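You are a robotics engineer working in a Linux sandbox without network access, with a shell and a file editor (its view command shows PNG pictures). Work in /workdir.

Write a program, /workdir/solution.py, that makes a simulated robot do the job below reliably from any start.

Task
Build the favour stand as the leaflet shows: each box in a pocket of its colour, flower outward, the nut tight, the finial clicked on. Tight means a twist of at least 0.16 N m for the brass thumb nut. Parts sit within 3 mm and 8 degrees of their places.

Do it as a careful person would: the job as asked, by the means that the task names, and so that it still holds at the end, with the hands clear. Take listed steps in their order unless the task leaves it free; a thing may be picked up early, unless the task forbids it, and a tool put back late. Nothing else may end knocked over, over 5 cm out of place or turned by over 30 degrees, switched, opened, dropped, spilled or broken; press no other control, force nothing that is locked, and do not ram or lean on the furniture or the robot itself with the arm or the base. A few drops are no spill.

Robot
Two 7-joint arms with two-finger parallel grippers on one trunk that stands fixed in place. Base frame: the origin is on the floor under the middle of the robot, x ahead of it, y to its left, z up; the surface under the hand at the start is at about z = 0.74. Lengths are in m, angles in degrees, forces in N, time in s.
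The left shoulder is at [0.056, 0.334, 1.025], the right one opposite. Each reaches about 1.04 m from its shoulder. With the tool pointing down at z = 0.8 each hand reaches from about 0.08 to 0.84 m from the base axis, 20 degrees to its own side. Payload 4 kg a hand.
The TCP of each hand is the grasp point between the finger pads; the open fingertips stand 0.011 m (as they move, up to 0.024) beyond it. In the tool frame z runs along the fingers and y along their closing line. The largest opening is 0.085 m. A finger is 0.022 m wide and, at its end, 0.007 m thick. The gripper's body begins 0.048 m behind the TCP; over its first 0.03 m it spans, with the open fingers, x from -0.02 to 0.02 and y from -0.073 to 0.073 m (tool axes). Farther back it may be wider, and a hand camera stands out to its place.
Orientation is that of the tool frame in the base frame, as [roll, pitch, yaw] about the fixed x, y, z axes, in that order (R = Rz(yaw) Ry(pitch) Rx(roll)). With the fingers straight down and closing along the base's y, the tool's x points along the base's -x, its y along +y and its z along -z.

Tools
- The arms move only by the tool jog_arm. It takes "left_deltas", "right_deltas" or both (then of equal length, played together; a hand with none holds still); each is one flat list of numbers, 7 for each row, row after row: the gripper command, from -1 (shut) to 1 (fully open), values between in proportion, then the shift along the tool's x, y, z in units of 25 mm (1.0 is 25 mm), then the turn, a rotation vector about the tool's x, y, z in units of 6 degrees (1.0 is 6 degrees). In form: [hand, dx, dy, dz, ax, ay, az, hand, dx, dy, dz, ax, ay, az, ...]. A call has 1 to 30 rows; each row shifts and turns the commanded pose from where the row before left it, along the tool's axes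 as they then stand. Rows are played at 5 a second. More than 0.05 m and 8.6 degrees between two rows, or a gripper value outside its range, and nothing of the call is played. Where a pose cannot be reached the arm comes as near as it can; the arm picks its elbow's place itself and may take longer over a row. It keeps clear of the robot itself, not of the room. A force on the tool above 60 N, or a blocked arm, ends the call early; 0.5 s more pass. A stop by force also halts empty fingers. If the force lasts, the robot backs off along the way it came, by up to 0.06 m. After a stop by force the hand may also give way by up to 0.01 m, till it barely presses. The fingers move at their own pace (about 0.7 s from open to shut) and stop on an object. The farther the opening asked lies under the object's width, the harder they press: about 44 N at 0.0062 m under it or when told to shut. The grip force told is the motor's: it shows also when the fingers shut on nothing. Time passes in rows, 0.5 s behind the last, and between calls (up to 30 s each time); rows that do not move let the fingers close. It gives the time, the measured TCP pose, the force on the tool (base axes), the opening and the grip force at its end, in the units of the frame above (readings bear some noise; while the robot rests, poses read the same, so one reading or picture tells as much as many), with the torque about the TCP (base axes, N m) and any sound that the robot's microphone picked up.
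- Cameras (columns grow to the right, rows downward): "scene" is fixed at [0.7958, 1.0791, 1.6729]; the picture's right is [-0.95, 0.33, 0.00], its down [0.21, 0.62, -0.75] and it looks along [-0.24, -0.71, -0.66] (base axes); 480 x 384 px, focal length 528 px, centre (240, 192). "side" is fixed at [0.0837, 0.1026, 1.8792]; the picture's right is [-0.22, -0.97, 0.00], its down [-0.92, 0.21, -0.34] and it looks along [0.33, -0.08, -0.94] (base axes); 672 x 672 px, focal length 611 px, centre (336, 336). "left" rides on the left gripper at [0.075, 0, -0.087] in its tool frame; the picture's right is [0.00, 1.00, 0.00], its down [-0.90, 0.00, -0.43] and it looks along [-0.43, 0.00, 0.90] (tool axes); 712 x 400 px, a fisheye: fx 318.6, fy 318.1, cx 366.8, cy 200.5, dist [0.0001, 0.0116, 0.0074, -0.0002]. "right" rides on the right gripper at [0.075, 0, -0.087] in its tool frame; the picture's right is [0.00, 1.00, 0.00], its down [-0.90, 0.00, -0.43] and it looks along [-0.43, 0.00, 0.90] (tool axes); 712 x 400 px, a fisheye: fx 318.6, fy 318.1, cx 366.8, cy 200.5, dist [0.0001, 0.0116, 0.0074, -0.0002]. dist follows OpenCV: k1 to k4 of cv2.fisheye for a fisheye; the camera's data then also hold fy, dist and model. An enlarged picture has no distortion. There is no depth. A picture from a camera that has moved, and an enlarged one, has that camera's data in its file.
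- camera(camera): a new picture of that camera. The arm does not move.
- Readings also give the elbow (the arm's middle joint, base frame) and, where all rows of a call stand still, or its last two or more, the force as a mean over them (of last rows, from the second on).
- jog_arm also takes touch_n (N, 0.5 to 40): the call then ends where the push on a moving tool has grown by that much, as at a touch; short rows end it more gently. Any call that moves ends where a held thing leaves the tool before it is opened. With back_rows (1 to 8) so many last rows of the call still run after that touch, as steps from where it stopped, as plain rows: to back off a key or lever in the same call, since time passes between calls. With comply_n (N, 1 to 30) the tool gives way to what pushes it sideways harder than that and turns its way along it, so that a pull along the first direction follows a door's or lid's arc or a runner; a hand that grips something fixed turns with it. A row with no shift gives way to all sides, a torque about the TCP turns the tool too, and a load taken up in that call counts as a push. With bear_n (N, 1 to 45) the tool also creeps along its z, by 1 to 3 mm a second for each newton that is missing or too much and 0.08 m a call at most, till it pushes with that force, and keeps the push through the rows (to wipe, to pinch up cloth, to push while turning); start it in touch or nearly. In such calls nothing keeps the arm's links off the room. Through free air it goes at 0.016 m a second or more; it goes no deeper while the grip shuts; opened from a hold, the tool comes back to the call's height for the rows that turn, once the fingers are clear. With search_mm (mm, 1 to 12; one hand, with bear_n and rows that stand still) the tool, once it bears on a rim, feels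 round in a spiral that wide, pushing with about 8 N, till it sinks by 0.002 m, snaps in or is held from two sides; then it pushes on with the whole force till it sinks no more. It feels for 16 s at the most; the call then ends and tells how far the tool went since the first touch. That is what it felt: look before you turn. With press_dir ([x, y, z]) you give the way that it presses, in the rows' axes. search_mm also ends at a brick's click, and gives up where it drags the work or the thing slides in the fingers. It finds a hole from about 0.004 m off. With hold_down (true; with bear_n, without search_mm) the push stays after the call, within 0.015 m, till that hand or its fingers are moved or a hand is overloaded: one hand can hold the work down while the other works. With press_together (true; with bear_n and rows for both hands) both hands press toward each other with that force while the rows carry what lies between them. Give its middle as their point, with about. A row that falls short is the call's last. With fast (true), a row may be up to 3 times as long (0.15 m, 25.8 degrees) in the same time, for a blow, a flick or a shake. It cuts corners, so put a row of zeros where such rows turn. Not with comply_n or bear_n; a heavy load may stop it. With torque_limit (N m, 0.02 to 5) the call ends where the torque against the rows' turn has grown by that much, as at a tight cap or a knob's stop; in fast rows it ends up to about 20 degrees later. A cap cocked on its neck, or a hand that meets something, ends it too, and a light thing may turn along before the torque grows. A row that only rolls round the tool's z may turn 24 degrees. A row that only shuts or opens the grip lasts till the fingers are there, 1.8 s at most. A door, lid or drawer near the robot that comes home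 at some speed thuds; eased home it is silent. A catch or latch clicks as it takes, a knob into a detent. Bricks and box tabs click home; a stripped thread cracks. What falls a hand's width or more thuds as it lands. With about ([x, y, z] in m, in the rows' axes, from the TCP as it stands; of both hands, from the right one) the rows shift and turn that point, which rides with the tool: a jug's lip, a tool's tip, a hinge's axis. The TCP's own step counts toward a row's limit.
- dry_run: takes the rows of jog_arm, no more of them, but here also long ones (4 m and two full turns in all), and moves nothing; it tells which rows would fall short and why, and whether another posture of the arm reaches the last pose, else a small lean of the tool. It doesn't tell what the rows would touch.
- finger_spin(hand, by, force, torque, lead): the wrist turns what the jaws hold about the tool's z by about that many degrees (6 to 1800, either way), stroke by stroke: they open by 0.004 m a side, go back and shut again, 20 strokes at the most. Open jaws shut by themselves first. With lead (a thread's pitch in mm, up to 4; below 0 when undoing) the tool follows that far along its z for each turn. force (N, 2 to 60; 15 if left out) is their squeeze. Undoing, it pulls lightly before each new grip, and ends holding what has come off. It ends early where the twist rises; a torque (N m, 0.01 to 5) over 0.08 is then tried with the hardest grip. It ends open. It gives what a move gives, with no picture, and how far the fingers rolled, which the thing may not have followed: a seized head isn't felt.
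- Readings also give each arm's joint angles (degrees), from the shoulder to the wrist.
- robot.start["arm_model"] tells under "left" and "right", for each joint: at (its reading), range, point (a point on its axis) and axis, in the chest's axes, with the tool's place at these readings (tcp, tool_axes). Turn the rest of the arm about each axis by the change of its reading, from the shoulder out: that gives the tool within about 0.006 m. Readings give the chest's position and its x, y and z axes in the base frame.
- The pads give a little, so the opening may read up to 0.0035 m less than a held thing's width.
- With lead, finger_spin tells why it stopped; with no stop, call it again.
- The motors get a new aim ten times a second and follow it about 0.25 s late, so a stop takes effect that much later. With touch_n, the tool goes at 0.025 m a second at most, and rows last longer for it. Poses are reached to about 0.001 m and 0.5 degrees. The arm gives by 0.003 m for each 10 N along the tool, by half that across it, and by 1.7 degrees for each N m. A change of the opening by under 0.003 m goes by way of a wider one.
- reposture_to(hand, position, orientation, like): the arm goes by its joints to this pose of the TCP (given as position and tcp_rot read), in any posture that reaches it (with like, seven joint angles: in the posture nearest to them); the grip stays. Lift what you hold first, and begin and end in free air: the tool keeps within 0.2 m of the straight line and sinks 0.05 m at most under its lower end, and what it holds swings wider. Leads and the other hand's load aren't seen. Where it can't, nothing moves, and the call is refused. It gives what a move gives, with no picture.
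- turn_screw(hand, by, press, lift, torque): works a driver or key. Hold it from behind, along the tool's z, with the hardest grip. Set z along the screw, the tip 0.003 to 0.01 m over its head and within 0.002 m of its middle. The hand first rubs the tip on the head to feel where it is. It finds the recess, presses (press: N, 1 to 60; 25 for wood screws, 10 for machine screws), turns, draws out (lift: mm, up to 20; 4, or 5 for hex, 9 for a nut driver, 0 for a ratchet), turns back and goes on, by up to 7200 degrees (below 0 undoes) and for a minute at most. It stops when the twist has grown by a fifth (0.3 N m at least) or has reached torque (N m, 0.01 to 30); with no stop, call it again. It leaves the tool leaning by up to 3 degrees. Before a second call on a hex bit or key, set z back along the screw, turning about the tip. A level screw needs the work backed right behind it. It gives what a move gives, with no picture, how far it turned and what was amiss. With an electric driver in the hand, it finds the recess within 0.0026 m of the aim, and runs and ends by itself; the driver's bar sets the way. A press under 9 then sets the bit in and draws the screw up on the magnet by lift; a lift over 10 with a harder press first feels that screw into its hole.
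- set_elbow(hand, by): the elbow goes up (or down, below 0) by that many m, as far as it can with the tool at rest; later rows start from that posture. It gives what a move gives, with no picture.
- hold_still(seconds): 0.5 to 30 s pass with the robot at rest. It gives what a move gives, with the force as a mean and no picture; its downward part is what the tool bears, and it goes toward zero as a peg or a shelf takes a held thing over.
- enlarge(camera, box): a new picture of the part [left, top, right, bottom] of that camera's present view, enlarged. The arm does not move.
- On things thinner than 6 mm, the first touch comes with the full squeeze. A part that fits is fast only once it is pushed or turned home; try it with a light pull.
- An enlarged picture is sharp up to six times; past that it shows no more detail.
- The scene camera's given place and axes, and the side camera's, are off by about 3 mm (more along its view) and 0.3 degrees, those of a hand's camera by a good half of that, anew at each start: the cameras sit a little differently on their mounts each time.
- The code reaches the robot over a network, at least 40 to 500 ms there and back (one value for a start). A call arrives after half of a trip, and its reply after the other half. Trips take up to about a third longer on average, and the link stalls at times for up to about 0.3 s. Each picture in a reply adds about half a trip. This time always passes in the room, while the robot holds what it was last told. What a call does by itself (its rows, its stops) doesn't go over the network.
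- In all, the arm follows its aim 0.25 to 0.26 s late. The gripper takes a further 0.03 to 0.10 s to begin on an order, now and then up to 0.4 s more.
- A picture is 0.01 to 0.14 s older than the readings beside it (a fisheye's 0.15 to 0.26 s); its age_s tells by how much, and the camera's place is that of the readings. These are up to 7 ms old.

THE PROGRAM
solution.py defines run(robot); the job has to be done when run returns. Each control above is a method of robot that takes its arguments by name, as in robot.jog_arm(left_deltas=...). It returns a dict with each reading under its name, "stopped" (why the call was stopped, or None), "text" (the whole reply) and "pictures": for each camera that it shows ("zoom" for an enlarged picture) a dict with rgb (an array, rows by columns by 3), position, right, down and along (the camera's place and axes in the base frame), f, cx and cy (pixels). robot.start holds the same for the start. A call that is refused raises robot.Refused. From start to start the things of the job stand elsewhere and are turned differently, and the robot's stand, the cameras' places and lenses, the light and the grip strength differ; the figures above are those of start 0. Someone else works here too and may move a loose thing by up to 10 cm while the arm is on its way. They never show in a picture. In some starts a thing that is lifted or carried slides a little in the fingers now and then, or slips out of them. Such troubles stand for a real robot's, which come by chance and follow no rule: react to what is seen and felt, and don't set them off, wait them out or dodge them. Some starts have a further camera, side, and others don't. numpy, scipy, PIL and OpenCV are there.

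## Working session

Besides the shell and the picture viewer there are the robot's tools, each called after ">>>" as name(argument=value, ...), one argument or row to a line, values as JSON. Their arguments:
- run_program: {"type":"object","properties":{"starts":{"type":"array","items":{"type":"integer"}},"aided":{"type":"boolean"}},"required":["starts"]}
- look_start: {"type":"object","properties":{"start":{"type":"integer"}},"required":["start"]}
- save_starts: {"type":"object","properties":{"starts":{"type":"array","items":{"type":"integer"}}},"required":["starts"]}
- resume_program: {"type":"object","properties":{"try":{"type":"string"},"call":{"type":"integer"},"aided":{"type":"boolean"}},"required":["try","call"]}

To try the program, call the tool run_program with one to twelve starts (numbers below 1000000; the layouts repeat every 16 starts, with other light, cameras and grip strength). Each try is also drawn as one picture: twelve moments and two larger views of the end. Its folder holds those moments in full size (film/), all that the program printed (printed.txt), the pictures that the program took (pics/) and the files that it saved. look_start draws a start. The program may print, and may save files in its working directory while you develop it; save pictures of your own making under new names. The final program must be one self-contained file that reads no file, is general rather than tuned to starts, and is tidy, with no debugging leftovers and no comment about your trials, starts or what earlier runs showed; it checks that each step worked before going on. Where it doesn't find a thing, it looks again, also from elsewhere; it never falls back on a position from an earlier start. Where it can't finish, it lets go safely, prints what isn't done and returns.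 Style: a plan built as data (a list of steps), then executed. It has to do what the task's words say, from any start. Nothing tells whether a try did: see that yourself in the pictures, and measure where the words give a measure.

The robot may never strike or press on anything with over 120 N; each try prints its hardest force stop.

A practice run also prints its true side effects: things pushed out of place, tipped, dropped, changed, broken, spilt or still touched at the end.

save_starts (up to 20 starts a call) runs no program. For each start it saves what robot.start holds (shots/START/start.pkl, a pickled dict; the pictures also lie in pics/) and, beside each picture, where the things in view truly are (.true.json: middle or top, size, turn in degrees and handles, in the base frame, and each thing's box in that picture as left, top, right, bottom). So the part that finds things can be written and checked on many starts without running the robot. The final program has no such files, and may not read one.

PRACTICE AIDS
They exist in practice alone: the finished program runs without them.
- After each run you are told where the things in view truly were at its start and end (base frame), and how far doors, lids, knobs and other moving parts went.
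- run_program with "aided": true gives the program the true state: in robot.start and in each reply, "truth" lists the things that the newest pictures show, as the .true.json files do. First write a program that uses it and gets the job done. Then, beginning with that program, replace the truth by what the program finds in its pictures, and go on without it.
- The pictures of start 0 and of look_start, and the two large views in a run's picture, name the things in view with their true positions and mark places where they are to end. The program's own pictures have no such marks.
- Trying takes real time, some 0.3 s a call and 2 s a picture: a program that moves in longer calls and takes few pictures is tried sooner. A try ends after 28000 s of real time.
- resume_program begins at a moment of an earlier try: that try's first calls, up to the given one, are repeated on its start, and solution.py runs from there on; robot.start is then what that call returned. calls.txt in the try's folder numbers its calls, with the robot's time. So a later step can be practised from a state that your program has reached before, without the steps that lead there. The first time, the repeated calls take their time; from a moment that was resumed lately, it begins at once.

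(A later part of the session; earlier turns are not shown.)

```bash
cd /workdir && cat src/35_finding.py
```

```text
# ---------------------------------------------------------------------------- finding things

CELL = 0.004
XS, YS = np.arange(0.12, 1.0, CELL), np.arange(-0.9, 0.8, CELL)
LEAFLET_LEAN = 0.555  # how far the leaflet leans back for its height


def patches_of(things, colour):
    return [solid.at(thing.pose) for thing in things for own, solid in thing.kind.patches if own == colour]


def evidence(view, colour, known):
    """For each pixel: how much it has the colour (-1 to 1), and whether it counts at all.

    Pixels that known things explain, or may hide, do not count.
    """
    alike = patches_of(known, colour)
    tall = [solid for thing in known if not isinstance(thing.kind, Plate) for solid in thing.solids]
    mask = view.mask(colour)
    counts = view.clear * (1 - view.paint(alike, 2)) * (1 - view.paint(tall, 1) * (mask < 0.5))
    counts *= 1 - 0.7 * view.camera.dazzled * view.clipped
    return np.dstack([(2 * mask - 1) * counts, counts]).astype(np.float32)


def plan_view(views, images, z):
    """The evidence of all views together, on a level plane."""
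    points = grid(XS, YS, z)
    total = sum(sample(image, view.project(points)) for view, image in zip(views, images))
    return total[..., 0] / (total[..., 1] + 0.5)


def stencil(polygons, radius):
    """Polygons drawn around the middle of a square of cells."""
    middle = int(radius / CELL) + 1
    image = np.zeros((2 * middle + 1,) * 2, np.float32)
    for corners in polygons:
        cells = np.round((corners[:, 1::-1] / CELL + middle) * 16).astype(np.int32)
        cv2.fillConvexPoly(image, cv2.convexHull(cells), 1.0, shift=4)
    return image


def best_place(responses):
    """The position and yaw at which a dict of plan views, one for each yaw, is highest."""
    yaw = max(responses, key=lambda key: responses[key].max())
    row, column = np.unravel_index(responses[yaw].argmax(), responses[yaw].shape)
    return shift(XS[row], YS[column]) @ turn("z", yaw)


def correlate(image, kernel):
    return cv2.filter2D(image, -1, kernel, borderType=cv2.BORDER_CONSTANT)


def find_board(views):
    """The middle of the board: a pale wooden rectangle with white all round it."""
    seen = plan_view(views, [evidence(view, "board", []) for view in views], BOARD_TOP)
    inner, edge, outer = (stencil([block(*np.outer(BOARD_HALF + grow, (-1, 1)), (0, 1)).corners], 0.48)
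                          for grow in (-0.025, 0, 0.025))
    return best_place({0: correlate(seen, 2 * edge - inner - outer)})[:3, 3]


def find_leaflet(views, board):
    """The pose of the leaflet's lower edge: the leaning plane on which the views' print agrees."""
    prints = []
    for view in views:
        light = view.tone[..., 1]
        detail = cv2.GaussianBlur(light, (0, 0), 1.5) - cv2.GaussianBlur(light, (0, 0), 5)
        prints.append(np.tanh(12 * detail) * cv2.erode(view.clear, np.ones((15, 15))))
    agreement = 0
    for height in np.arange(0.03, 0.2, 0.008):
        points = grid(XS + LEAFLET_LEAN * height, YS, TABLE_TOP + height)
        seen = np.array([sample(image, view.project(points)) for view, image in zip(views, prints)])
        agreement += seen.sum(0) ** 2 - (seen ** 2).sum(0)
    agreement *= (XS > board[0] + BOARD_HALF[0])[:, None] & (abs(YS - board[1]) < 0.66)
    edge = block((-0.002, 0.002), (-0.21, 0.21), (0, 1))
    return best_place({yaw: correlate(agreement, stencil([edge.at(turn("z", yaw)).corners], 0.22))
                       for yaw in range(-40, 41, 2)})


def refit(thing, views, others, shifts, turns, reaches=COARSE):
    """A copy of the thing, fitted to the views, and how well they support it."""
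    result = fit([thing], views, others, frame(thing.middle), shifts, turns, reaches)
    return Thing(thing.kind, result.motion @ thing.pose, thing.built), result.support * (result.count >= 10)


def find_plate(kind, views, known, heights):
    images = {colour: [evidence(view, colour, known) for view in views] for colour, _ in kind.patches}
    found = []
    for z in heights:
        seen = {colour: plan_view(views, images[colour], z + kind.floor) + 1 for colour in images}
        responses = dict.fromkeys(range(0, 90, 5), 0)
        for yaw, colour in itertools.product(responses, seen):
            pockets = stencil([solid.at(turn("z", yaw)).corners
                               for own, solid in kind.patches if own == colour], 0.13)
            responses[yaw] += correlate(seen[colour], pockets - cv2.blur(pockets, (9, 9)))
        guess = Thing(kind, shift(z=z) @ best_place(responses))
        tilt = 0.05 if kind is BASE else 6
        found.append(refit(guess, views, known, (0.006, 0.006, tilt / 1000 + 0.0005), (tilt, tilt, 5)))
    plate, agreed = max(found, key=lambda pair: pair[1])
    return plate if agreed > (0.3 if kind is BASE else 0.65) else None


def leans(kind, tumbled):
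    """The ways a kind may lean: as it rests, or any way at all."""
    sides = yaws(360 if kind.is_round else 45)
    anyhow = [turn("y", lean) @ side for lean in (30, 60, 90, 120, 150) for side in sides]
    return anyhow if tumbled else kind.rests


def guesses(kinds, centre, views, images, tumbled):
    """For each kind and lean, the pose near a point whose silhouettes cover the most of the colour."""
    span = np.arange(-0.016, 0.017, 0.002)
    places = centre + np.array(list(itertools.product(span, span, 1.5 * span)))
    windows = []
    for view, image in zip(views, images):
        middle, pixel = view.project(centre), view.pixel_size(centre)
        half = int(0.08 / pixel)
        window = sample(image, middle + np.indices((2 * half + 1,) * 2).T - half)
        if window[half - 10:half + 11, half - 10:half + 11, 1].mean() > 0.4:
            windows.append((pixel, view, window[..., 0].copy(), view.project(places) - middle + half))
    windows = sorted(windows, key=lambda entry: entry[0])[:6]

    def best_cover(kind, attitude):
        cover, attitude = np.zeros(len(places), np.float32), attitude @ frame(-kind.middle)
        for pixel, view, window, spots in windows:
            reach = int(1.3 * kind.radius / pixel) + 1
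            shape = np.zeros((2 * reach + 1,) * 2, np.float32)
            for solid in kind.solids:
                corners = view.project(np.vstack([centre, centre + apply(attitude, solid.corners)]))
                corners = np.round((corners[1:] - corners[0] + reach) * 16).astype(np.int32)
                cv2.fillConvexPoly(shape, cv2.convexHull(corners), 1.0, shift=4)
            response = cv2.matchTemplate(window, shape, cv2.TM_CCORR)
            cover += sample(response, spots[None] - reach)[0] * pixel
        return cover.max(), Thing(kind, frame(places[cover.argmax()]) @ attitude)

    scored = [max((best_cover(kind, yaw @ lean)
                   for yaw in yaws(360 if kind.is_round and lean[2, 2] > 0.99 else 15)), key=itemgetter(0))
              for kind in kinds for lean in leans(kind, tumbled)]
    return [thing for cover, thing in sorted(scored, key=itemgetter(0), reverse=True) if cover > 0]


def colour_share(thing, views, others):
    """How much of what is seen of a thing has its colour; None if too little is seen."""
    solids = [solid for other in others for solid in other.solids]
    shares = []
    for view in views:
        solid = thing.kind.solids[-1].at(thing.pose)
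        points = solid.centre + 0.7 * outline("", solid, view.eye).outward
        points = points[view.sees(points, solids) & view.is_legible(points)]
        if len(points):
            shares += list(sample(view.mask(thing.kind.colour), view.project(points)[None])[0])
    return np.mean(shares) if len(shares) >= 10 else None


def face_flower(box, views, others):
    """Turns a box's pose about if the views show its flower on the other slope."""
    solids = [solid for other in others for solid in other.solids]
    score = 0
    for sign, face in ((1, box.pose @ Box.flower), (-1, box.pose @ turn("z", 180) @ Box.flower)):
        points = apply(face, np.vstack([circle(0.004, 0.002, 8), circle(0.014, 0, 8)]))
        for view in views:
            facing = unit(view.eye - face[:3, 3]) @ face[:3, 2]
            if facing > 0.15 and view.sees(points[:8], solids).all():
                colours = norm(sample(view.tint, view.project(points)[None])[0] - view.camera.white, axis=1)
                paleness = 1 - colours[:8].mean() / np.median(colours[8:])
                score += sign * np.clip(paleness - 0.3, -0.3, 0.3) * (facing / view.pixel_size(face[:3, 3])) ** 2
    if score < 0:
        box.pose = box.pose @ turn("z", 180)
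    return score >= 0


def may_be_propped(thing, others, board):
    """Whether the board's rim or another thing is near enough to hold a thing at a slant."""
    skin = apply(thing.pose, thing.kind.skin)
    beyond_rim = (abs(skin[:, :2] - board[:2]) - BOARD_HALF).max(1)
    return beyond_rim.min() < 0.011 and beyond_rim.max() > -0.005 or any(
        solid.distance(skin).min() < 0.005 for other in others for solid in other.solids)


def settle(thing, agreed, views, others, board):
    """The thing laid flat on the table or the board, if it has to be or the views agree as well with that."""
    kind, up = thing.kind, thing.pose[2, :3]
    ups = [(flip @ yaw)[:3, :3] @ rest[2, :3]
           for rest, flip, yaw in itertools.product(kind.rests[:2], kind.flips, kind.turns)]
    resting = min(ups, key=lambda other: angle(up, other))
    level = Rotation.align_vectors([0, 0, 1], thing.pose[:3, :3] @ resting)[0].as_matrix()
    pose = frame(thing.middle, level @ thing.pose[:3, :3]) @ frame(-kind.middle)
    lowest = apply(pose, kind.skin)[:, 2].min() - kind.standoff * abs(resting[2])
    top = min((TABLE_TOP, BOARD_TOP), key=lambda z: abs(z - lowest))
    must = abs(resting[2]) > 0.99 and not may_be_propped(thing, others, board)
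    if angle(up, resting) < (35 if must else 20) and abs(top - lowest) < 0.005:
        flat = refit(Thing(kind, shift(z=top - lowest) @ pose), views, others,
                     (0.004, 0.004, 0.0002), (0.05, 0.05, 8), FINE)
        if flat[1] > agreed - (0.25 if must else 0.04):
            return flat[0], max(flat[1], agreed)
    return thing, agreed


def backdrops(kind, others):
    """The boxes and pockets in front of which a part's edges cannot be made out."""
    return patches_of([other for other in others if not other.kind.is_round], kind.colour)


def veiled(view, solids):
    """A view of which the places that show the solids are not used."""
    view = copy(view)
    view.screen = view.screen + [Solid(view.eye + 0.05 * (solid.corners - view.eye) / norm(solid.centre - view.eye))
                                 for solid in solids]
    return view


def find_in_hand(thing, tool, view, others):
    """A copy of a held thing, and how well the view supports it.

    It may have slid between the pads: mostly downward, and round their normal.
    """
    kind, normal = thing.kind, tool[:3, 1]
    level = unit(np.cross(normal, [0, 0, 1]))
    pads = frame(apply(tool, (0, 0, 0.012)), np.column_stack([level, normal, np.cross(level, normal)]))
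    views = [veiled(view, backdrops(kind, others) + view.screen)]  # the pads mirror its colour
    leaning = 0.1 if kind in (NUT, FINIAL) else 1  # their outlines hide how they lean

    def fitted(pose, play, reaches):
        result = fit([Thing(kind, pose)], views, [], pads, (0.0007 * play, 0.001, 0.0025 * play),
                     (1, 3 * play * leaning, 2), reaches)
        return Thing(kind, result.motion @ pose), result.support

    seen, agreed = fitted(thing.pose, 1, COARSE[1:])
    if agreed < 0.88:
        pitches = leaning * np.array([0, -6, 6, -13, 13, -24, 24])
        slid = max((fitted(pads @ shift(x, 0, z) @ turn("y", pitch) @ inv(pads) @ thing.pose, 1.5, COARSE[1:])
                    for x, z, pitch in itertools.product((0, -0.006, 0.006), (0, -0.007, -0.014), pitches)),
                   key=itemgetter(1))
        if slid[1] > agreed + 0.08:
            seen, agreed = slid
    if isinstance(kind, Box):
        face_flower(seen, [view], [])
    return fitted(seen.pose, 1 + leaning, (0.002, 0.001, 0.0005, 0.0003))


def is_borne(thing, others):
    """Whether a thing rests on the table, on the board or on another thing."""
    skin = apply(thing.pose, thing.kind.skin)
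    lowest = skin[:, 2].min()
    return lowest > TABLE_TOP - 0.007 and (lowest < BOARD_TOP + 0.006 or any(
        solid.distance(skin).min() < 0.004 for other in others for solid in other.solids))


def identify(kinds, centre, views, images, known):
    """The loose thing of one of the kinds that lies at a point, and how sure that is."""
    best, agreed, merit = None, 0, 0
    for tumbled in (False, True):
        for guess in guesses(kinds, centre, views, images, tumbled)[:4]:
            thing, score = refit(guess, views, known, [0.006] * 3, [15] * 3)
            score -= 0.15 * (not is_borne(thing, known))
            upright = abs(thing.pose[2, 2]) > 0.94
            if score + 0.04 * upright > merit:
                best, agreed, merit = thing, score, score + 0.04 * upright
        if best is None or agreed > 0.85:
            break
    if best is None or (colour_share(best, views, known) or 0) < 0.45:
        return None, 0
    return best, agreed


def find_loose(wanted, views, known, board):
    """Looks for parts of one colour; wanted tells how many of each kind are to be found."""
    colour, found = next(iter(wanted)).colour, []
    area = [block((-0.21, 0.5), (-0.69, 0.69), (0, 0.87)).at(frame(board))]
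    area += [lathe((0.1, 0), (0.1, 0.2)).at(thing.pose) for thing in known if thing.kind is BASE]
    heights = np.array([0.748, 0.76, 0.775, 0.79, 0.81, 0.835, 0.86, 0.885, 0.91, 0.935])
    images = [evidence(view, colour, known) for view in views]
    votes = np.dstack([cv2.GaussianBlur(plan_view(views, images, z), (0, 0), 1.8) for z in heights])
    peaks = np.argwhere((votes == maximum_filter(votes, (9, 9, 5))) & (votes > 0))
    rows, columns, levels = peaks[np.argsort(-votes[tuple(peaks.T)])].T
    centres = np.column_stack([XS[rows], YS[columns], heights[levels].clip(min=0.76)])
    for centre in centres[np.min([part.distance(centres) for part in area], axis=0) <= 0][:14]:
        if any(norm(centre - thing.middle) < 0.025 for thing, _ in found):
            continue
        others = known + [thing for thing, _ in found]
        thing, agreed = identify(list(wanted), centre, views, images, others)
        if agreed > 0.6 and all(norm(thing.middle - other.middle) > 0.018 for other in others):
            found.append(settle(thing, agreed, views, others, board))
            images = [evidence(view, colour, others + [thing]) for view in views]
    found.sort(key=lambda pair: -pair[1])
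    return [thing for kind, count in wanted.items()
            for thing in [thing for thing, _ in found if thing.kind is kind][:count]]


def find_parts(views, known, board):
    """All loose parts of the kit that are not among the known things."""
    things = list(known)
    if not any(thing.kind is TIER for thing in things):
        things += filter(None, [find_plate(TIER, views, things, (0.745, 0.77, 0.8, 0.835, 0.87, 0.9))])
    for colour in ("brass", "blue", "mint", "pink", "wood"):
        wanted = {kind: count - sum(thing.kind is kind for thing in things)
                  for kind, count in KIT.items() if kind.colour == colour}
        wanted = {kind: count for kind, count in wanted.items() if count}
        if wanted:
            things += find_loose(wanted, views, things, board)
    for thing in things[len(known):]:
        if isinstance(thing.kind, Box):
            face_flower(thing, views, [other for other in things if other is not thing])
    return things[len(known):]
```

```bash
cd /workdir && cat src/40_arm.py src/50_planning.py
```

```text
# ---------------------------------------------------------------------------- the arms

UPPER_ARM, FOREARM, HAND = 0.4207, 0.3144, 0.3095
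LIMB_RADIUS = 0.052
JOINT_SIGNS = {"left": np.array([-1, 1, 1, 1, 1, 1, 1]), "right": np.array([1, 1, -1, 1, -1, 1, -1])}
SWIVELS = np.arange(-45, 46, 15)  # of the elbow, about the line from the shoulder to the wrist


def ball_joint(rotations):
    """Both sets of z, y, z angles that give the rotations."""
    first = np.degrees(np.column_stack([np.arctan2(rotations[:, 1, 2], rotations[:, 0, 2]),
                                        np.arccos(rotations[:, 2, 2].clip(-1, 1)),
                                        np.arctan2(rotations[:, 2, 1], -rotations[:, 2, 0])]))
    return first, first * [1, -1, 1] + [180, 0, 180]


class Link:
    """The robot, with its latest readings."""

    def __init__(self, robot):
        self.robot, self.readings = robot, dict(robot.start)
        self.clicks = 0  # how many have been heard

    def call(self, control, **arguments):
        reply = getattr(self.robot, control)(**arguments)
        self.readings.update(reply)
        self.clicks += "snap" in str(reply.get("heard"))
        return reply


class Arm:
    def __init__(self, link, name):
        self.link, self.name, self.side = link, name, 1 if name == "left" else -1
        start, model = link.readings, link.readings["arm_model"][name]
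        chest = frame(start["chest position"], np.transpose(start["chest axes"]))
        self.zero, self.limits = np.array(model["at"]), np.array(model["range"])
        self.pivots, self.axes = apply(chest, model["point"]), unit(model["axis"] @ chest[:3, :3].T)
        self.tool = chest @ frame(model["tcp"], np.transpose(model["tool_axes"]))
        self.shoulder = np.append(self.pivots[0, :2], self.pivots[1, 2])
        self.opening = min(self.read("gripper_width"), OPEN)
        self.load, self.hold = None, None  # the thing in the hand, and its pose in the tool's frame
        self.aim = self.pose  # the commanded pose, from which rows start
        self.parked, self.home = False, []  # the posture in which it parks, once that is known
        self.shunned = []  # postures to which no way was found, since it last put a part in
        self.camera = Camera(start["pictures"][name], self.pose)
        self.first_view = self.view(start["pictures"][name])

    # -- state

    def read(self, name):
        return self.link.readings[f"{self.name}_{name}"]

    @property
    def pose(self):
        rotation = Rotation.from_euler("xyz", self.read("tcp_rot"), degrees=True)
        return frame(self.read("position"), rotation.as_matrix())

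    @property
    def joints(self):
        return np.array(self.read("joint angles"))

    @property
    def width(self):
        return round(min(self.read("gripper_width"), OPEN), 3)

    @property
    def gripping(self):
        return self.read("gripper_force") > 2.5

    @property
    def skin(self):
        """Points on the hand and its load, in the tool's frame."""
        load = [apply(self.hold, self.load.kind.skin)] if self.load else []
        return np.vstack([hand_skin(self.width)] + load)

    @property
    def solids(self):
        """The room that it takes up."""
        pose = self.pose
        bends = [self.shoulder, self.read("elbow"), apply(pose, (0, 0, -HAND)), apply(pose, (0, 0, -0.1))]
        ball = LIMB_RADIUS * unit(np.array([c for c in itertools.product((-1, 0, 1), repeat=3) if any(c)]))
        limbs = [Solid(np.vstack([a + ball, b + ball])) for a, b in zip(bends, bends[1:])]
        return limbs + [Solid(apply(pose, self.skin))]

    # -- kinematics

    def forward(self, joints):
        """The tool's poses and the elbow's places for rows of joint angles."""
        chain = [np.eye(4)]
        for pivot, axis, change in zip(self.pivots, self.axes, (np.array(joints) - self.zero).T):
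            step = np.tile(np.eye(4), (len(change), 1, 1))
            step[:, :3, :3] = Rotation.from_rotvec(np.outer(change, axis), degrees=True).as_matrix()
            step[:, :3, 3] = pivot - step[:, :3, :3] @ pivot
            chain.append(chain[-1] @ step)
        return chain[-1] @ self.tool, (chain[3] @ [*self.pivots[3], 1])[:, :3]

    def postures(self, pose):
        """Joint angles that about reach a pose, with their elbows and how awkward they are."""
        span = apply(pose, (0, 0, -HAND)) - self.shoulder
        length, along = norm(span), unit(span)
        if not 0.26 < length < 0.726:
            return None
        up = unit([0, 0, 1] - along[2] * along)
        ahead = (UPPER_ARM ** 2 + length ** 2 - FOREARM ** 2) / (2 * length)
        swivels = np.radians(SWIVELS)[:, None]
        out = np.cos(swivels) * up + np.sin(swivels) * np.cross(up, along) * self.side
        elbows = ahead * along + np.sqrt(UPPER_ARM ** 2 - ahead ** 2) * out
        upper, lower = unit(elbows), unit(span - elbows)
        hinge = unit(np.cross(upper, lower))
        upper_axes, lower_axes = (np.stack([np.cross(hinge, limb), hinge, limb], axis=2)
                                  for limb in (upper, lower))
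        bend = np.full((len(SWIVELS), 1), angle(upper[0], lower[0]))
        wrists = ball_joint(lower_axes.transpose(0, 2, 1) @ pose[:3, :3] * [-1, -1, 1])
        joints = np.vstack([np.hstack([shoulder, bend, wrist])
                            for shoulder in ball_joint(upper_axes) for wrist in wrists])
        joints = ((joints + 180) % 360 - 180) * JOINT_SIGNS[self.name]
        slack = np.minimum(joints - self.limits[:, 0], self.limits[:, 1] - joints)
        cost = (np.tile(SWIVELS, 4) / 20) ** 2 + 6 * ramp(length, 0.68, 0.726) ** 2
        cost += 8 * (ramp(-slack, -18, -4) ** 2).sum(1) + 10 * ramp(-abs(joints[:, 5]), -30, -10) ** 2
        cost += 3 * ramp(abs(joints[:, [2, 4]]), 80, 140).sum(1)
        cost[(slack.min(1) < 4) | (abs(joints[:, 5]) < 10) | (joints[:, 0] > 85)] = np.inf
        return joints, np.tile(elbows, (4, 1)) + self.shoulder, cost

    def exact(self, joints, pose):
        """The joint angles next to the given ones that reach the pose exactly."""
        for _ in range(4):
            poses = self.forward(joints + np.vstack([np.zeros(7), np.eye(7) * 0.1]))[0]
            errors = np.array([[*(pose[:3, 3] - near[:3, 3]) * 200, *rotation_between(near, pose)]
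                               for near in poses])
            slope = (errors[0] - errors[1:]) / 0.1
            joints = joints + slope @ np.linalg.solve(slope.T @ slope + 1e-3 * np.eye(6), errors[0])
        return joints.clip(self.limits[:, 0] + 1, self.limits[:, 1] - 1)

    def limbs(self, poses, elbows):
        """The middles of balls of LIMB_RADIUS that fill the arm."""
        wrists, palms = (np.broadcast_to(poses[..., :3, 3] - back * poses[..., :3, 2], elbows.shape)
                         for back in (HAND, 0.17))
        return np.concatenate([np.linspace(0.6 * self.shoulder + 0.4 * elbows, elbows, 6, axis=1),
                               np.linspace(elbows, wrists, 7, axis=1),
                               np.linspace(wrists, palms, 5, axis=1)], axis=1)

    # -- motion

    def act(self, control, aim=None, **arguments):
        """Runs a control that should end at the aim, and notices if the load has gone."""
        self.parked = False
        reply = self.link.call(control, **arguments)
        arrived = aim is not None and not reply["stopped"] and norm((aim - self.pose)[:3, 3]) < 0.003
        self.aim = aim if arrived else self.pose
        if self.load:
            self.load.pose = self.pose @ self.hold
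            if not self.gripping:
                name, self.load = self.load.kind.name, None
                raise Surprise(f"the {name} has left the fingers")
        return reply

    def jog(self, rows, **guard):
        """Plays rows of a shift and a turn in the tool's axes; gives the last reply."""
        command = float(np.clip(2 * self.opening / OPEN - 1, -1, 1))
        for first in range(0, len(rows), 30):
            aim, deltas = self.aim, []
            for row in np.array(rows[first:first + 30], float):
                aim = aim @ twist([*row[:3], *np.radians(row[3:])])
                deltas += [command, *(row / [0.025, 0.025, 0.025, 6, 6, 6]).tolist()]
            reply = self.act("jog_arm", None if "bear_n" in guard else aim,
                             **{f"{self.name}_deltas": deltas}, **guard)
            if reply["stopped"]:
                break
        return reply

    def glide(self, pose, slow=0.0, **guard):
        """Moves in a straight line, over the last part of it slowly; gives the last reply."""
        start = self.aim
        move, spin = pose[:3, 3] - start[:3, 3], rotation_between(start, pose)
        length = max(norm(move), 1e-6)
        slow = min(slow, length)
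        quick = int(np.ceil(max((length - slow) / 0.02, norm(spin) / 5 * (slow < length))))
        shares = np.append(np.linspace(0, 1 - slow / length, quick + 1),
                           np.linspace(1 - slow / length, 1, int(np.ceil(slow / 0.002)) + 1)[1:])
        rows = []
        for done, more in zip(shares, np.diff(shares)):
            axes = start[:3, :3] @ Rotation.from_rotvec(spin * done, degrees=True).as_matrix()
            rows.append([*(move @ axes) * more, *spin * more])
        return self.jog(rows + [np.zeros(6)], **guard)

    def feel_in(self, force):
        """Bears down with the load and feels round for the way in."""
        self.jog(np.zeros((4, 6)), bear_n=force, search_mm=3, press_dir=(-self.pose[2, :3]).tolist())

    def grip(self, opening):
        self.opening = opening
        self.jog(np.zeros((1, 6)))

    def torque(self):
        """The torque on the tool about the upright, as a mean."""
        return np.mean([self.act("hold_still", self.aim, seconds=0.5)[f"{self.name}_ft_torque"][2]
                        for _ in range(3)])

    def try_twist(self, wanted):
        """Grips the nut and turns it in tiny steps till it resists with the wanted torque; gives that."""
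        if self.joints[6] * JOINT_SIGNS[self.name][6] > 150:  # the wrist is near its stop
            self.jog([[0, 0, 0, 0, 0, -15]] * 2)
        self.grip(0)
        for _ in range(12):
            self.jog([[0, 0, 0, 0, 0, 0.3]])
            if (torque := self.torque()) >= wanted:
                break
        return torque

    def swing(self, joints, pose=None):
        """Goes straight in joint space, in as few parts as the robot accepts."""
        for _ in range(20):
            path = np.linspace(self.joints, joints, 9)
            poses = self.forward(path)[0]
            poses[-1] = poses[-1] if pose is None else pose
            for stop in range(8, 0, -1):
                places = poses[:stop + 1, :3, 3]
                bulge = norm(places - np.linspace(places[0], places[-1], stop + 1), axis=1).max()
                sag = places[[0, -1], 2].min() - places[:, 2].min()
                if bulge < 0.12 and sag < 0.03 and self.reposture(poses[stop], path[stop]):
                    break
            else:
                stop = min(int(np.ceil(64 / max(abs(joints - self.joints).max(), 1))), 8)
                self.glide(poses[stop])
            if norm((self.pose - poses[stop])[:3, 3]) > 0.01:
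                break
            if stop == 8:
                return
        raise Surprise(f"the {self.name} arm was stopped on its way")

    def reposture(self, pose, joints):
        """Gives False if the robot refuses the move."""
        orientation = Rotation.from_matrix(pose[:3, :3]).as_euler("xyz", degrees=True)
        try:
            return self.act("reposture_to", pose, hand=self.name, position=pose[:3, 3].tolist(),
                            orientation=orientation.tolist(), like=joints.tolist())
        except self.link.robot.Refused:
            return False

    # -- pictures

    def view(self, picture):
        return View(picture, self.camera, self.pose, [solid.at(self.pose) for solid in fingers(self.width)])

    def look(self, centre=None, radius=None):
        """A new picture: the whole view, or enlarged round a point."""
        if centre is None:
            return self.view(self.link.call("camera", camera=self.name)["pictures"][self.name])
        wide = self.first_view
        seen_at_first = apply(wide.tool @ inv(self.pose), centre)
        half = min(radius / wide.pixel_size(seen_at_first), wide.size[1] / 2 - 1)
        middle = wide.project(seen_at_first).clip(half, wide.size - half)
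        box = np.append(middle - half, middle + half).clip(0, np.tile(wide.size, 2)).tolist()
        return self.view(self.link.call("enlarge", camera=self.name, box=box)["pictures"]["zoom"])


# ---------------------------------------------------------------------------- planning

BACK_OFF = shift(z=-0.06)  # along the tool, before a grasp and after letting go
Reach = namedtuple("Reach", "cost pose joints")


def gaps(points, solids, within=0.04):
    """For sets of points (sets, points, 3): how far each set keeps from each solid, up to a limit."""
    middles = (points.min(1) + points.max(1)) / 2
    radii = norm(points - middles[:, None], axis=2).max(1)
    found = np.full((len(points), len(solids)), within)
    for index, solid in enumerate(solids):
        near = solid.distance(middles) < radii + within
        if near.any():
            found[near, index] = solid.distance(points[near]).min(1).clip(max=within)
    return found


def placed(poses, points):
    return points @ poses[:, :3, :3].transpose(0, 2, 1) + poses[:, None, :3, 3]


def crowding(room, least, ample):
    """The cost of having only so much room to each solid."""
    return np.where(room.min(1) < least, np.inf, 10 * (ramp(-room, -ample, -least) ** 2).sum(1))


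def reach(arm, poses, opening, solids, near=None):
    """The best posture in which to arrive at the first pose and glide through the others."""
    options = [arm.postures(pose) for pose in poses]
    if not all(options):
        return None
    joints, elbows, costs = map(np.array, zip(*options))
    cost = np.where(abs(joints - joints[0]).max(axis=(0, 2)) < 50, costs.max(0), np.inf)
    for shunned in arm.shunned if len(poses) > 1 else ():
        cost[abs(joints[0] - shunned).max(1) < 40] = np.inf
    if cost.min() == np.inf:
        return None
    cost += crowding(gaps(placed(np.array(poses), hand_skin(opening)), solids), 0.0015, 0.012).max()
    if cost.min() == np.inf:
        return None
    limbs = np.hstack([arm.limbs(pose, own[:len(SWIVELS)]) for pose, own in zip(poses, elbows)])
    cost += np.tile(crowding(gaps(limbs, solids, 0.12) - LIMB_RADIUS, 0.012, 0.06), 4)
    cost += abs(joints[0] - (arm.joints if near is None else near)).max(1) / 60
    best = cost.argmin()
    return Reach(cost[best], poses[0], joints[0, best]) if cost[best] < np.inf else None


def cheapest(options):
    return min(filter(None, options), key=lambda option: option.cost, default=None)


def detours(arm, goal):
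    """Postures above the way from the present one to the goal."""
    anchors = np.linspace(arm.joints, goal, 3)
    yield from arm.home
    for anchor, pose in zip(anchors, arm.forward(anchors)[0]):
        homeward = unit((arm.shoulder - pose[:3, 3]) * [1, 1, 0])
        for rise, pull in itertools.product((0.05, 0.12, 0.2), (0, 0.07, 0.18)):
            above = frame(homeward * pull + [0, 0, rise]) @ pose
            options = arm.postures(above)
            if options and options[2].min() < np.inf:
                joints, _, cost = options
                yield joints[np.argmin(cost + abs(joints - anchor).max(1) / 10)]


def route(arm, goal, solids):
    """Postures through which the arm gets to the goal with room to spare; the goal comes last."""
    skin, stops = arm.skin, [arm.joints, goal, *detours(arm, goal)]

    def room_along(path):
        poses, elbows = arm.forward(path)
        hand = gaps(placed(poses, skin), solids).min(1)
        limbs = gaps(arm.limbs(poses, elbows), solids, 0.1).min(1) - LIMB_RADIUS
        return poses[:, :3, 3], np.minimum(hand, limbs)

    ends, room_at_ends = room_along(stops[:2])

    @lru_cache(maxsize=None)
    def is_free(a, b, margin):
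        sweep = abs(stops[a] - stops[b]) @ [1, 1, 0.7, 0.7, 0.4, 0.4, 0.15]
        places, room = room_along(np.linspace(stops[a], stops[b], int(sweep / 2) + 3))
        eased = room_at_ends - 0.4 * abs(room_at_ends) + 0.15 * norm(places[:, None] - ends, axis=2)
        return np.all(room >= np.minimum(margin, eased.min(1)))

    def seconds(way):
        return sum(1 + abs(stops[a] - stops[b]).max() / 20 for a, b in zip(way, way[1:]))

    ways = sorted(((0, *between, 1) for count in range(3)
                   for between in itertools.permutations(range(2, len(stops)), count)), key=seconds)
    for margin, way in itertools.product((0.025, 0.01, 0.003), ways):
        legs = list(zip(way, way[1:]))
        if all(is_free(a, b, margin) for a, b in [legs[0], legs[-1], *legs[1:-1]]):
            return [stops[index] for index in way[1:]]
    arm.shunned.append(goal)
    raise Surprise(f"the {arm.name} arm has no free way")


# A pick turns the thing's frame by a symmetry, then grasps it with the fingers opened so far.
Pick = namedtuple("Pick", "cost arm thing symmetry grasp opening reach")
Place = namedtuple("Place", "cost target reach")


def plan_pick(arm, thing, grasp, solids):
    kind, options = thing.kind, []
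    for flip, yaw in itertools.product(kind.flips, kind.turns):
        tool = thing.pose @ flip @ yaw @ grasp.pose
        if tool[2, 2] > -0.3:
            continue
        for spare, cost in ((0.016, 0), (0.008, 5)):
            opening = round(grasp.width + spare, 3)
            way = reach(arm, [tool @ BACK_OFF, tool, shift(z=0.06) @ tool], opening, solids)
            if way:
                options.append(Pick(way.cost + cost + grasp.cost, arm, thing, flip @ yaw, grasp, opening, way))
                if way.cost < 5:
                    break
    return cheapest(options)


def plan_lay(arm, hold, width, target, solids):
    """A way to lay a held part on the board; the last bit of it is left to touch."""
    return plan_place(arm, hold, width, [shift(z=0.004) @ target], 0.055, solids)


def plan_place(arm, hold, width, targets, rise, solids):
    """The best of the targets on which to set down, from rise above it, a part held like this."""
    options = []
    for target in targets:
        tool = target @ inv(hold)
        if tool[2, 2] < -0.3:
            poses = [shift(z=rise) @ tool, tool, shift(z=rise / 2) @ tool, tool @ BACK_OFF]
            way = reach(arm, poses, round(width + 0.01, 3), solids)
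            options.append(way and Place(way.cost, target, way))
    return cheapest(options)
```

```bash
cd /workdir && sed -n 1,370p src/60_job.py
```

```text
# ---------------------------------------------------------------------------- the job

# Where the parts of a kind go: their poses on the parent part; how far above them they first meet
# what they fit into; from how far above they are brought down; and how far above they may be let go.
Seating = namedtuple("Seating", "kind parent seats mouth rise slack")

# Survey poses of the left hand: offset from the board's middle, height, and forward tilt.
SURVEY = [((-0.05, 0.44), 1.05, 5), ((0.11, 0.42), 1.05, 25), ((0.1, 0.27), 1.07, 45),
          ((0.04, 0.08), 1.07, 50), ((-0.03, 0.16), 1.05, 10)]
OTHER_VIEWS = [(0.05, 0.07), (-0.06, -0.07), (0.06, -0.05), (-0.04, 0.08), (0.1, 0)]  # shifts of these
TIGHT = 0.21  # N m, with a margin over what the task asks for
NUT_HOME = 0.1575  # the height of the tightened nut on the base


def looking_down(x, y, z, tilt):
    return shift(x, y, z) @ turn("z", 180) @ DOWN @ turn("y", tilt)


def furniture(board):
    """The table and what stands round it, placed by the board."""
    far, high = 2.0, (0.5, 2.0)
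    around = [block((-far, far), (-far, far), (0.5, TABLE_TOP)),
              block(*np.outer(BOARD_HALF + 0.004, (-1, 1)), (0.7, BOARD_TOP)),
              block((-far, far), (-far, -0.68), high),
              block((0.59, far), (-far, far), high),
              block((-0.1, far), (0.7, far), (0.5, 0.95)),
              block((0.32, far), (0.34, far), (1.05, 2.0)),
              block((0.32, far), (-far, -0.34), (1.05, 2.0))]
    return [solid.at(frame(board)) for solid in around]


def leaflet_solid(pose):
    """The room that the leaflet and its prop take up."""
    height = 0.27
    side = [(-0.01, 0), (0.2, 0), (LEAFLET_LEAN * height - 0.01, height), (0.2, height)]
    return Solid([(x, y, TABLE_TOP + z) for x, z in side for y in (-0.235, 0.235)]).at(pose)


def misfit(thing, seat):
    """How far a thing is from a seat, in metres and in degrees."""
    kind, poses = thing.kind, [thing.pose @ flip for flip in thing.kind.flips]
    if kind.is_round:
        tilt = min(angle(pose[:3, 2], seat[:3, 2]) for pose in poses)
    else:
        tilt = min(norm(rotation_between(thing.pose @ yaw, seat)) for yaw in kind.turns)
    return norm(thing.middle - apply(seat, kind.middle)), tilt


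def is_seated(thing, seat, leeway=1.0):
    distance, tilt = misfit(thing, seat)
    if not isinstance(thing.kind, Box):  # the rod centres it
        return distance < 0.005 and tilt < 7
    return distance < 0.003 * leeway and tilt < 7 * leeway


def laid(pick, rest):
    """The pose in which a picked part lies with its middle over the origin; with no rest, as it lay."""
    kind = pick.thing.kind
    attitudes = [pick.thing.pose @ pick.symmetry] if rest is None else [rest @ yaw for yaw in yaws(180)]
    attitude = min(attitudes, key=lambda attitude: (attitude @ pick.grasp.pose)[2, 2])
    lowest = apply(attitude, kind.skin)[:, 2].min()
    return frame(-np.append(apply(attitude, kind.middle)[:2], lowest)) @ attitude


def is_astray(thing, base):
    """Whether a loose thing has come to lie on the stand."""
    return norm((thing.middle - base.middle)[:2]) < 0.15


class Job:
    def __init__(self, robot):
        self.link = Link(robot)
        self.arms = [Arm(self.link, "left"), Arm(self.link, "right")]
        self.trunk = [block((-0.1, 0.17), (-0.48, 0.48), (0.5, 0.747)),
                      block((0.02, 0.1), (-0.04, 0.04), (0.7, 2.0))]
        self.trunk += [lathe((0.05, 0.7), (0.05, 1.06), count=8).at(frame(arm.shoulder * [1, 1, 0]))
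                       for arm in self.arms]
        # Till the room has been seen, the hands stay high and near.
        self.room = [block((-2, 2), (-2, 2), (0.5, 0.94)), block((0.7, 2), (-2, 2), (0.5, 2)),
                     block((-2, 2), (-2, -0.58), (0.5, 2))]
        self.board, self.things, self.parking_room = None, [], {}
        self.up_to_date, self.twist = False, 0.0
        self.other_views = itertools.cycle(OTHER_VIEWS)
        self.attempts = Counter()  # with each arm and grasp, since a part last went in
        self.doubted = []  # the places where a close look did not bear out the survey

    # -- what is where

    def built(self, kind=None):
        return [thing for thing in self.things if thing.built and kind in (None, thing.kind)]

    def loose(self, kind=None):
        return [thing for thing in self.things if not thing.built and kind in (None, thing.kind)]

    @property
    def progress(self):
        return len(self.built()) + (self.twist >= TIGHT)

    def others(self, *things):
        return [thing for thing in self.things if thing not in things]

    def obstacles(self, arm, *ignored):
        """All that an arm has to keep clear of, with the other arm parked."""
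        things = [solid for thing in self.others(arm.load, *ignored) for solid in thing.solids]
        return self.room + self.trunk + things + self.parking_room[self.other(arm).name]

    def other(self, arm):
        return self.arms[arm is self.arms[0]]

    def free_seats(self, seating):
        seats = [self.built(seating.parent)[0].pose @ seat for seat in seating.seats]
        return [seat for seat in seats
                if all(misfit(thing, seat)[0] > 0.02 for thing in self.built(seating.kind))]

    # -- getting about

    def travel(self, arm, way, solids=None):
        if solids is None:
            self.park(self.other(arm))
            solids = self.obstacles(arm)
        goal = arm.exact(way.joints, way.pose)
        for stop in route(arm, goal, solids)[:-1]:
            arm.swing(stop)
        arm.swing(goal, way.pose)

    def visit(self, arm, pose):
        """Takes a hand to a pose, if it can get there."""
        way = reach(arm, [pose], arm.width, self.obstacles(arm))
        if way:
            self.travel(arm, way)
        return way

    def park(self, arm):
        if not arm.parked:
            solids = self.room + self.trunk + self.other(arm).solids
            solids += [solid for thing in self.others(arm.load) for solid in thing.solids]
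            pose = looking_down(0.36, 0.36 * arm.side, 1.07, 25)
            self.travel(arm, reach(arm, [pose], arm.width, self.room), solids)
            arm.parked, arm.home, self.parking_room[arm.name] = True, [arm.joints], arm.solids

    # -- looking

    def snapshot(self, arm, *zoom):
        view = arm.look(*zoom)
        view.screen += arm.load.solids if arm.load else []
        return view

    def first_look(self):
        """Parks the hands, and learns the cameras' white and where the table stands."""
        views = []
        for arm in sorted(self.arms, key=lambda arm: -abs(arm.pose[1, 3])):
            self.park(arm)
            own = [arm.first_view, arm.look()]
            balance_white(own)
            views += own
        self.board = find_board(views)
        self.room = furniture(self.board) + [block((self.board[0] + 0.26, 2), (-2, 2), (0.5, 1.02))]

    def sweep(self, offset):
        """Wide views of the whole table from both hands."""
        views = []
        for arm in sorted(self.arms, key=lambda arm: arm.parked):
            for (x, y), z, tilt in SURVEY:
                x, y = self.board[:2] + offset + [x, y * arm.side]
                if self.visit(arm, looking_down(x, y, z, tilt)):
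                    if not arm.load and arm.opening < OPEN:
                        arm.grip(OPEN)
                    views.append(self.snapshot(arm))
            self.park(arm)
            views.append(self.snapshot(arm))
        return views

    def circle_stand(self, arm):
        """Close views of the stand, with the camera on different sides of it."""
        centre, views = self.built(BASE)[0].pose[:3, 3], []
        x, y = (centre - arm.shoulder)[:2]
        lean = turn("z", np.degrees(np.arctan2(y, x))) @ turn("y", -np.clip(100 * np.hypot(x, y) - 50, 0, 25))
        for roll in (260, 180, 100):
            pose = frame(centre + [0, 0, 0.035]) @ lean @ turn("z", roll) @ DOWN @ shift(z=-0.235)
            if self.visit(arm, pose):
                views.append(self.snapshot(arm, centre + [0, 0, 0.02], 0.14))
        return views

    def fit_stand(self, parts, views, play, reaches=COARSE):
        """Fits parts of the stand as one body that slides on the board."""
        return fit(parts, views, self.others(*parts), parts[0].pose,
                   (play, play, 1e-5), (0.001, 0.001, 1000 * play), reaches)

    def find_stand(self, views):
        """Finds the base, and moves along with it what has been built on it."""
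        stand = self.built()
        result = stand and self.fit_stand(stand, views, 0.003)
        if result and result.support > 0.65:
            self.move_stand(result.motion)
        elif not (base := find_plate(BASE, views, [], [BOARD_TOP])):
            return False
        elif stand:
            pose = min((base.pose @ yaw for yaw in BASE.turns),
                       key=lambda pose: norm(rotation_between(pose, stand[0].pose)))
            pose[2, 3] = stand[0].pose[2, 3]
            self.move_stand(pose @ inv(stand[0].pose))
            self.move_stand(self.fit_stand(stand, views, 0.005).motion)
        else:
            base.built, base.pose[2, 3], self.things = True, BOARD_TOP, [base]
            calibrate(base, views + [view for arm in self.arms[::-1] for view in self.circle_stand(arm)])
        if self.built(TIER):
            self.follow_stand(views, TIER)
        return True

    def move_stand(self, motion, but=()):
        """Moves what has been built, unless that is by no more than the pictures may err."""
        base = self.built(BASE)[0].pose
        if norm((motion @ base - base)[:3, 3]) > 0.0025 or norm(rotation_between(motion @ base, base)) > 1.5:
            for thing in self.others(*but):
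                thing.pose = motion @ thing.pose if thing.built else thing.pose

    def survey(self):
        """Finds everything anew, looking from other places while something is missing."""
        if self.up_to_date:
            return
        if self.board is None:
            self.first_look()
        views, held = [], [arm.load for arm in self.arms if arm.load]
        for offset in itertools.chain([(0, 0)], itertools.islice(self.other_views, 2)):
            views = views[-12:] + self.sweep(offset)
            if not self.things:
                for arm in self.arms:
                    balance_white([view for view in views if view.camera is arm.camera])
                self.board = find_board(views)
                self.room = furniture(self.board) + [leaflet_solid(find_leaflet(views, self.board))]
            if self.find_stand(views):
                stand = [thing for thing in self.built() if not self.is_gone(thing, views)]
                self.things = stand + held + find_parts(views, stand + held, self.board)
                self.up_to_date = True
                if len(self.things) == sum(KIT.values()):
                    return
        if not self.up_to_date:
            raise Surprise("the base was not found")

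    def is_gone(self, thing, views):
        if isinstance(thing.kind, Plate):
            return False
        share = colour_share(thing, views, self.others(thing))
        return share is not None and share < 0.2

    def follow_stand(self, views, parent=BASE):
        """Checks on the stand and follows it if it has shifted a little; the tier has play on the rod."""
        parts = self.built(TIER) + self.built(PINK) if parent is TIER else self.built()
        result = self.fit_stand(parts, views, 0.002, COARSE[1:])
        if result.count < 24:
            return
        if result.support < 0.5:
            raise Surprise("the stand is not where it was")
        if parent is BASE:
            return self.move_stand(result.motion)
        for thing in parts:
            thing.pose = result.motion @ thing.pose
        self.move_stand(shift(*(parts[0].pose - self.built(BASE)[0].pose)[:2, 3]), but=parts)

    def doubt(self, thing, firmly=False):
        """Calls for a new survey; a mild doubt passes once that has found the thing in its place again."""
        if firmly or all(norm(thing.middle - place) > 0.006 for place in self.doubted):
            self.doubted.append(thing.middle)
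            raise Surprise(f"a {thing.kind.name} is not where it was")

    def check_neighbours(self, thing, view):
        for other in self.loose():
            if other is not thing and norm(other.middle - thing.middle) < 0.2 and self.is_gone(other, [view]):
                self.doubt(other)

    def check_load(self, arm):
        """Measures how the part sits in the fingers; gives False if it is not made out."""
        thing = arm.load
        view = arm.look(thing.middle, thing.kind.radius + 0.012)
        seen, agreed = find_in_hand(thing, arm.pose, view, self.others(thing))
        if agreed > 0.5:
            thing.pose, arm.hold = seen.pose, inv(arm.pose) @ seen.pose
        return agreed > 0.5

    def lookout(self, arm, way):
        """A stop next to the end of a way, at which the load is not seen against its own colour."""
        kind, eye, solids = arm.load.kind, arm.camera.mount[:3, 3], self.obstacles(arm)
        edges = np.vstack([group.points for group in kind.edges(apply(inv(arm.hold), eye))])
        beyond, alike = 4 * apply(arm.hold, edges) - 3 * eye, backdrops(kind, self.others(arm.load))

        def cost(offset):
            pose = frame(offset) @ way.pose
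            blurred = sum(solid.hides(apply(pose, eye), apply(pose, beyond), 0.003) for solid in alike)
            return np.mean(blurred > 0) + 2.5 * norm(offset)

        offsets = np.vstack([np.zeros(3), circle(0.035, 0.01, 8), circle(0.07, 0.02, 8)])
        for offset in itertools.takewhile(np.any, sorted(offsets, key=cost)):
            poses = np.array([frame(share * offset) @ way.pose for share in (1, 0.5, 0)])
            stop = reach(arm, poses, arm.width, solids, way.joints)
            if (stop and abs(stop.joints - way.joints).max() < 25
                    and gaps(placed(poses[:2], arm.skin), solids).min() > 0.008):
                return stop
        return way

    # -- choosing

    def picks(self, thing, grasps, *ignored):
        found = []
        for arm in self.arms:
            obstacles = self.obstacles(arm, thing, *ignored)
            for grasp in grasps:
                failures = max(self.attempts[arm, id(grasp)] - 1, 0)
                if failures < 2 and (pick := plan_pick(arm, thing, grasp, obstacles)):
                    found.append(pick._replace(cost=pick.cost + 5 * failures + 10 * arm.camera.dazzled))
        return found

    def endings(self, seating, seat, *ignored):
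        """For each arm and grasp that can bring a part to the seat, what that costs."""
        kind, costs = seating.kind, {}
        for arm in self.arms:
            obstacles = self.obstacles(arm, *ignored)
            for grasp in kind.grasps:
                place = plan_place(arm, inv(grasp.pose), grasp.width,
                                   [seat @ yaw for yaw in kind.turns], seating.rise, obstacles)
                if place:
                    costs[arm, id(grasp)] = place.cost + 2 * arm.parked
        return costs

    def free_spots(self, thing):
        """Places on the board with room round them, the handiest first."""
        half = BOARD_HALF - (0.086 if thing.kind is TIER else 0.045)
        spots = grid(np.linspace(-half[0], half[0], 7), np.linspace(-half[1], half[1], 21), BOARD_TOP)
        spots = spots.reshape(-1, 3) + self.board
        solids = [solid for other in self.others(thing) for solid in other.solids]
        room = gaps(spots[:, None] + [0, 0, 0.008], solids, 0.2).min(1) - thing.kind.radius
        cost = norm(spots[:, :2] - [0.42, 0], axis=1) + 4 * (0.06 - room).clip(min=0)
        return [spots[index] for index in np.argsort(cost) if room[index] > 0.02]

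    def plan_relay(self, thing, picks, takers=()):
        """A pick, and a place on the board from which one of the takers (arm, grasp) can take over.

        Failing that, a place where the thing at least lies in a better way or has more room.
        """
        kind, fallback = thing.kind, None
        obstacles = {arm: self.obstacles(arm, thing) for arm in self.arms}
        picks, spots = sorted(picks, key=lambda pick: pick.cost)[:8], self.free_spots(thing)[:12]
        for rest in kind.rests + [None]:
            for spot in spots:
                options = []
                for pick, yaw in itertools.product(picks, yaws(30)):
                    target = frame(spot) @ yaw @ laid(pick, rest)
                    place = plan_lay(pick.arm, inv(pick.grasp.pose), pick.grasp.width, target, obstacles[pick.arm])
                    if place:
                        options.append((pick.cost + place.cost, pick, target))
                for _, pick, target in sorted(options, key=itemgetter(0))[:24]:
                    fallback = fallback or (pick, target)
                    if not takers or any(plan_pick(arm, Thing(kind, target), grasp, obstacles[arm])
                                         for arm, grasp in takers):
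                        return pick, target
            if fallback:
                break
        return fallback

    def rough_relay(self, thing):
        """A relay with a rough grasp, after which a better grasp gets at the thing."""
        picks = self.picks(thing, thing.kind.rough_grasps)
        better = [grasp for grasp in thing.kind.grasps + thing.kind.rough_grasps
                  if all(grasp.cost < pick.grasp.cost for pick in picks)]
        return self.plan_relay(thing, picks, list(itertools.product(self.arms, better)))

    def any_picks(self, thing, *ignored):
        return self.picks(thing, thing.kind.grasps, *ignored) or self.picks(thing, thing.kind.rough_grasps, *ignored)

    def make_room(self, place, is_enough, but=None):
        """A relay for a loose thing that is in the way at a place.
```

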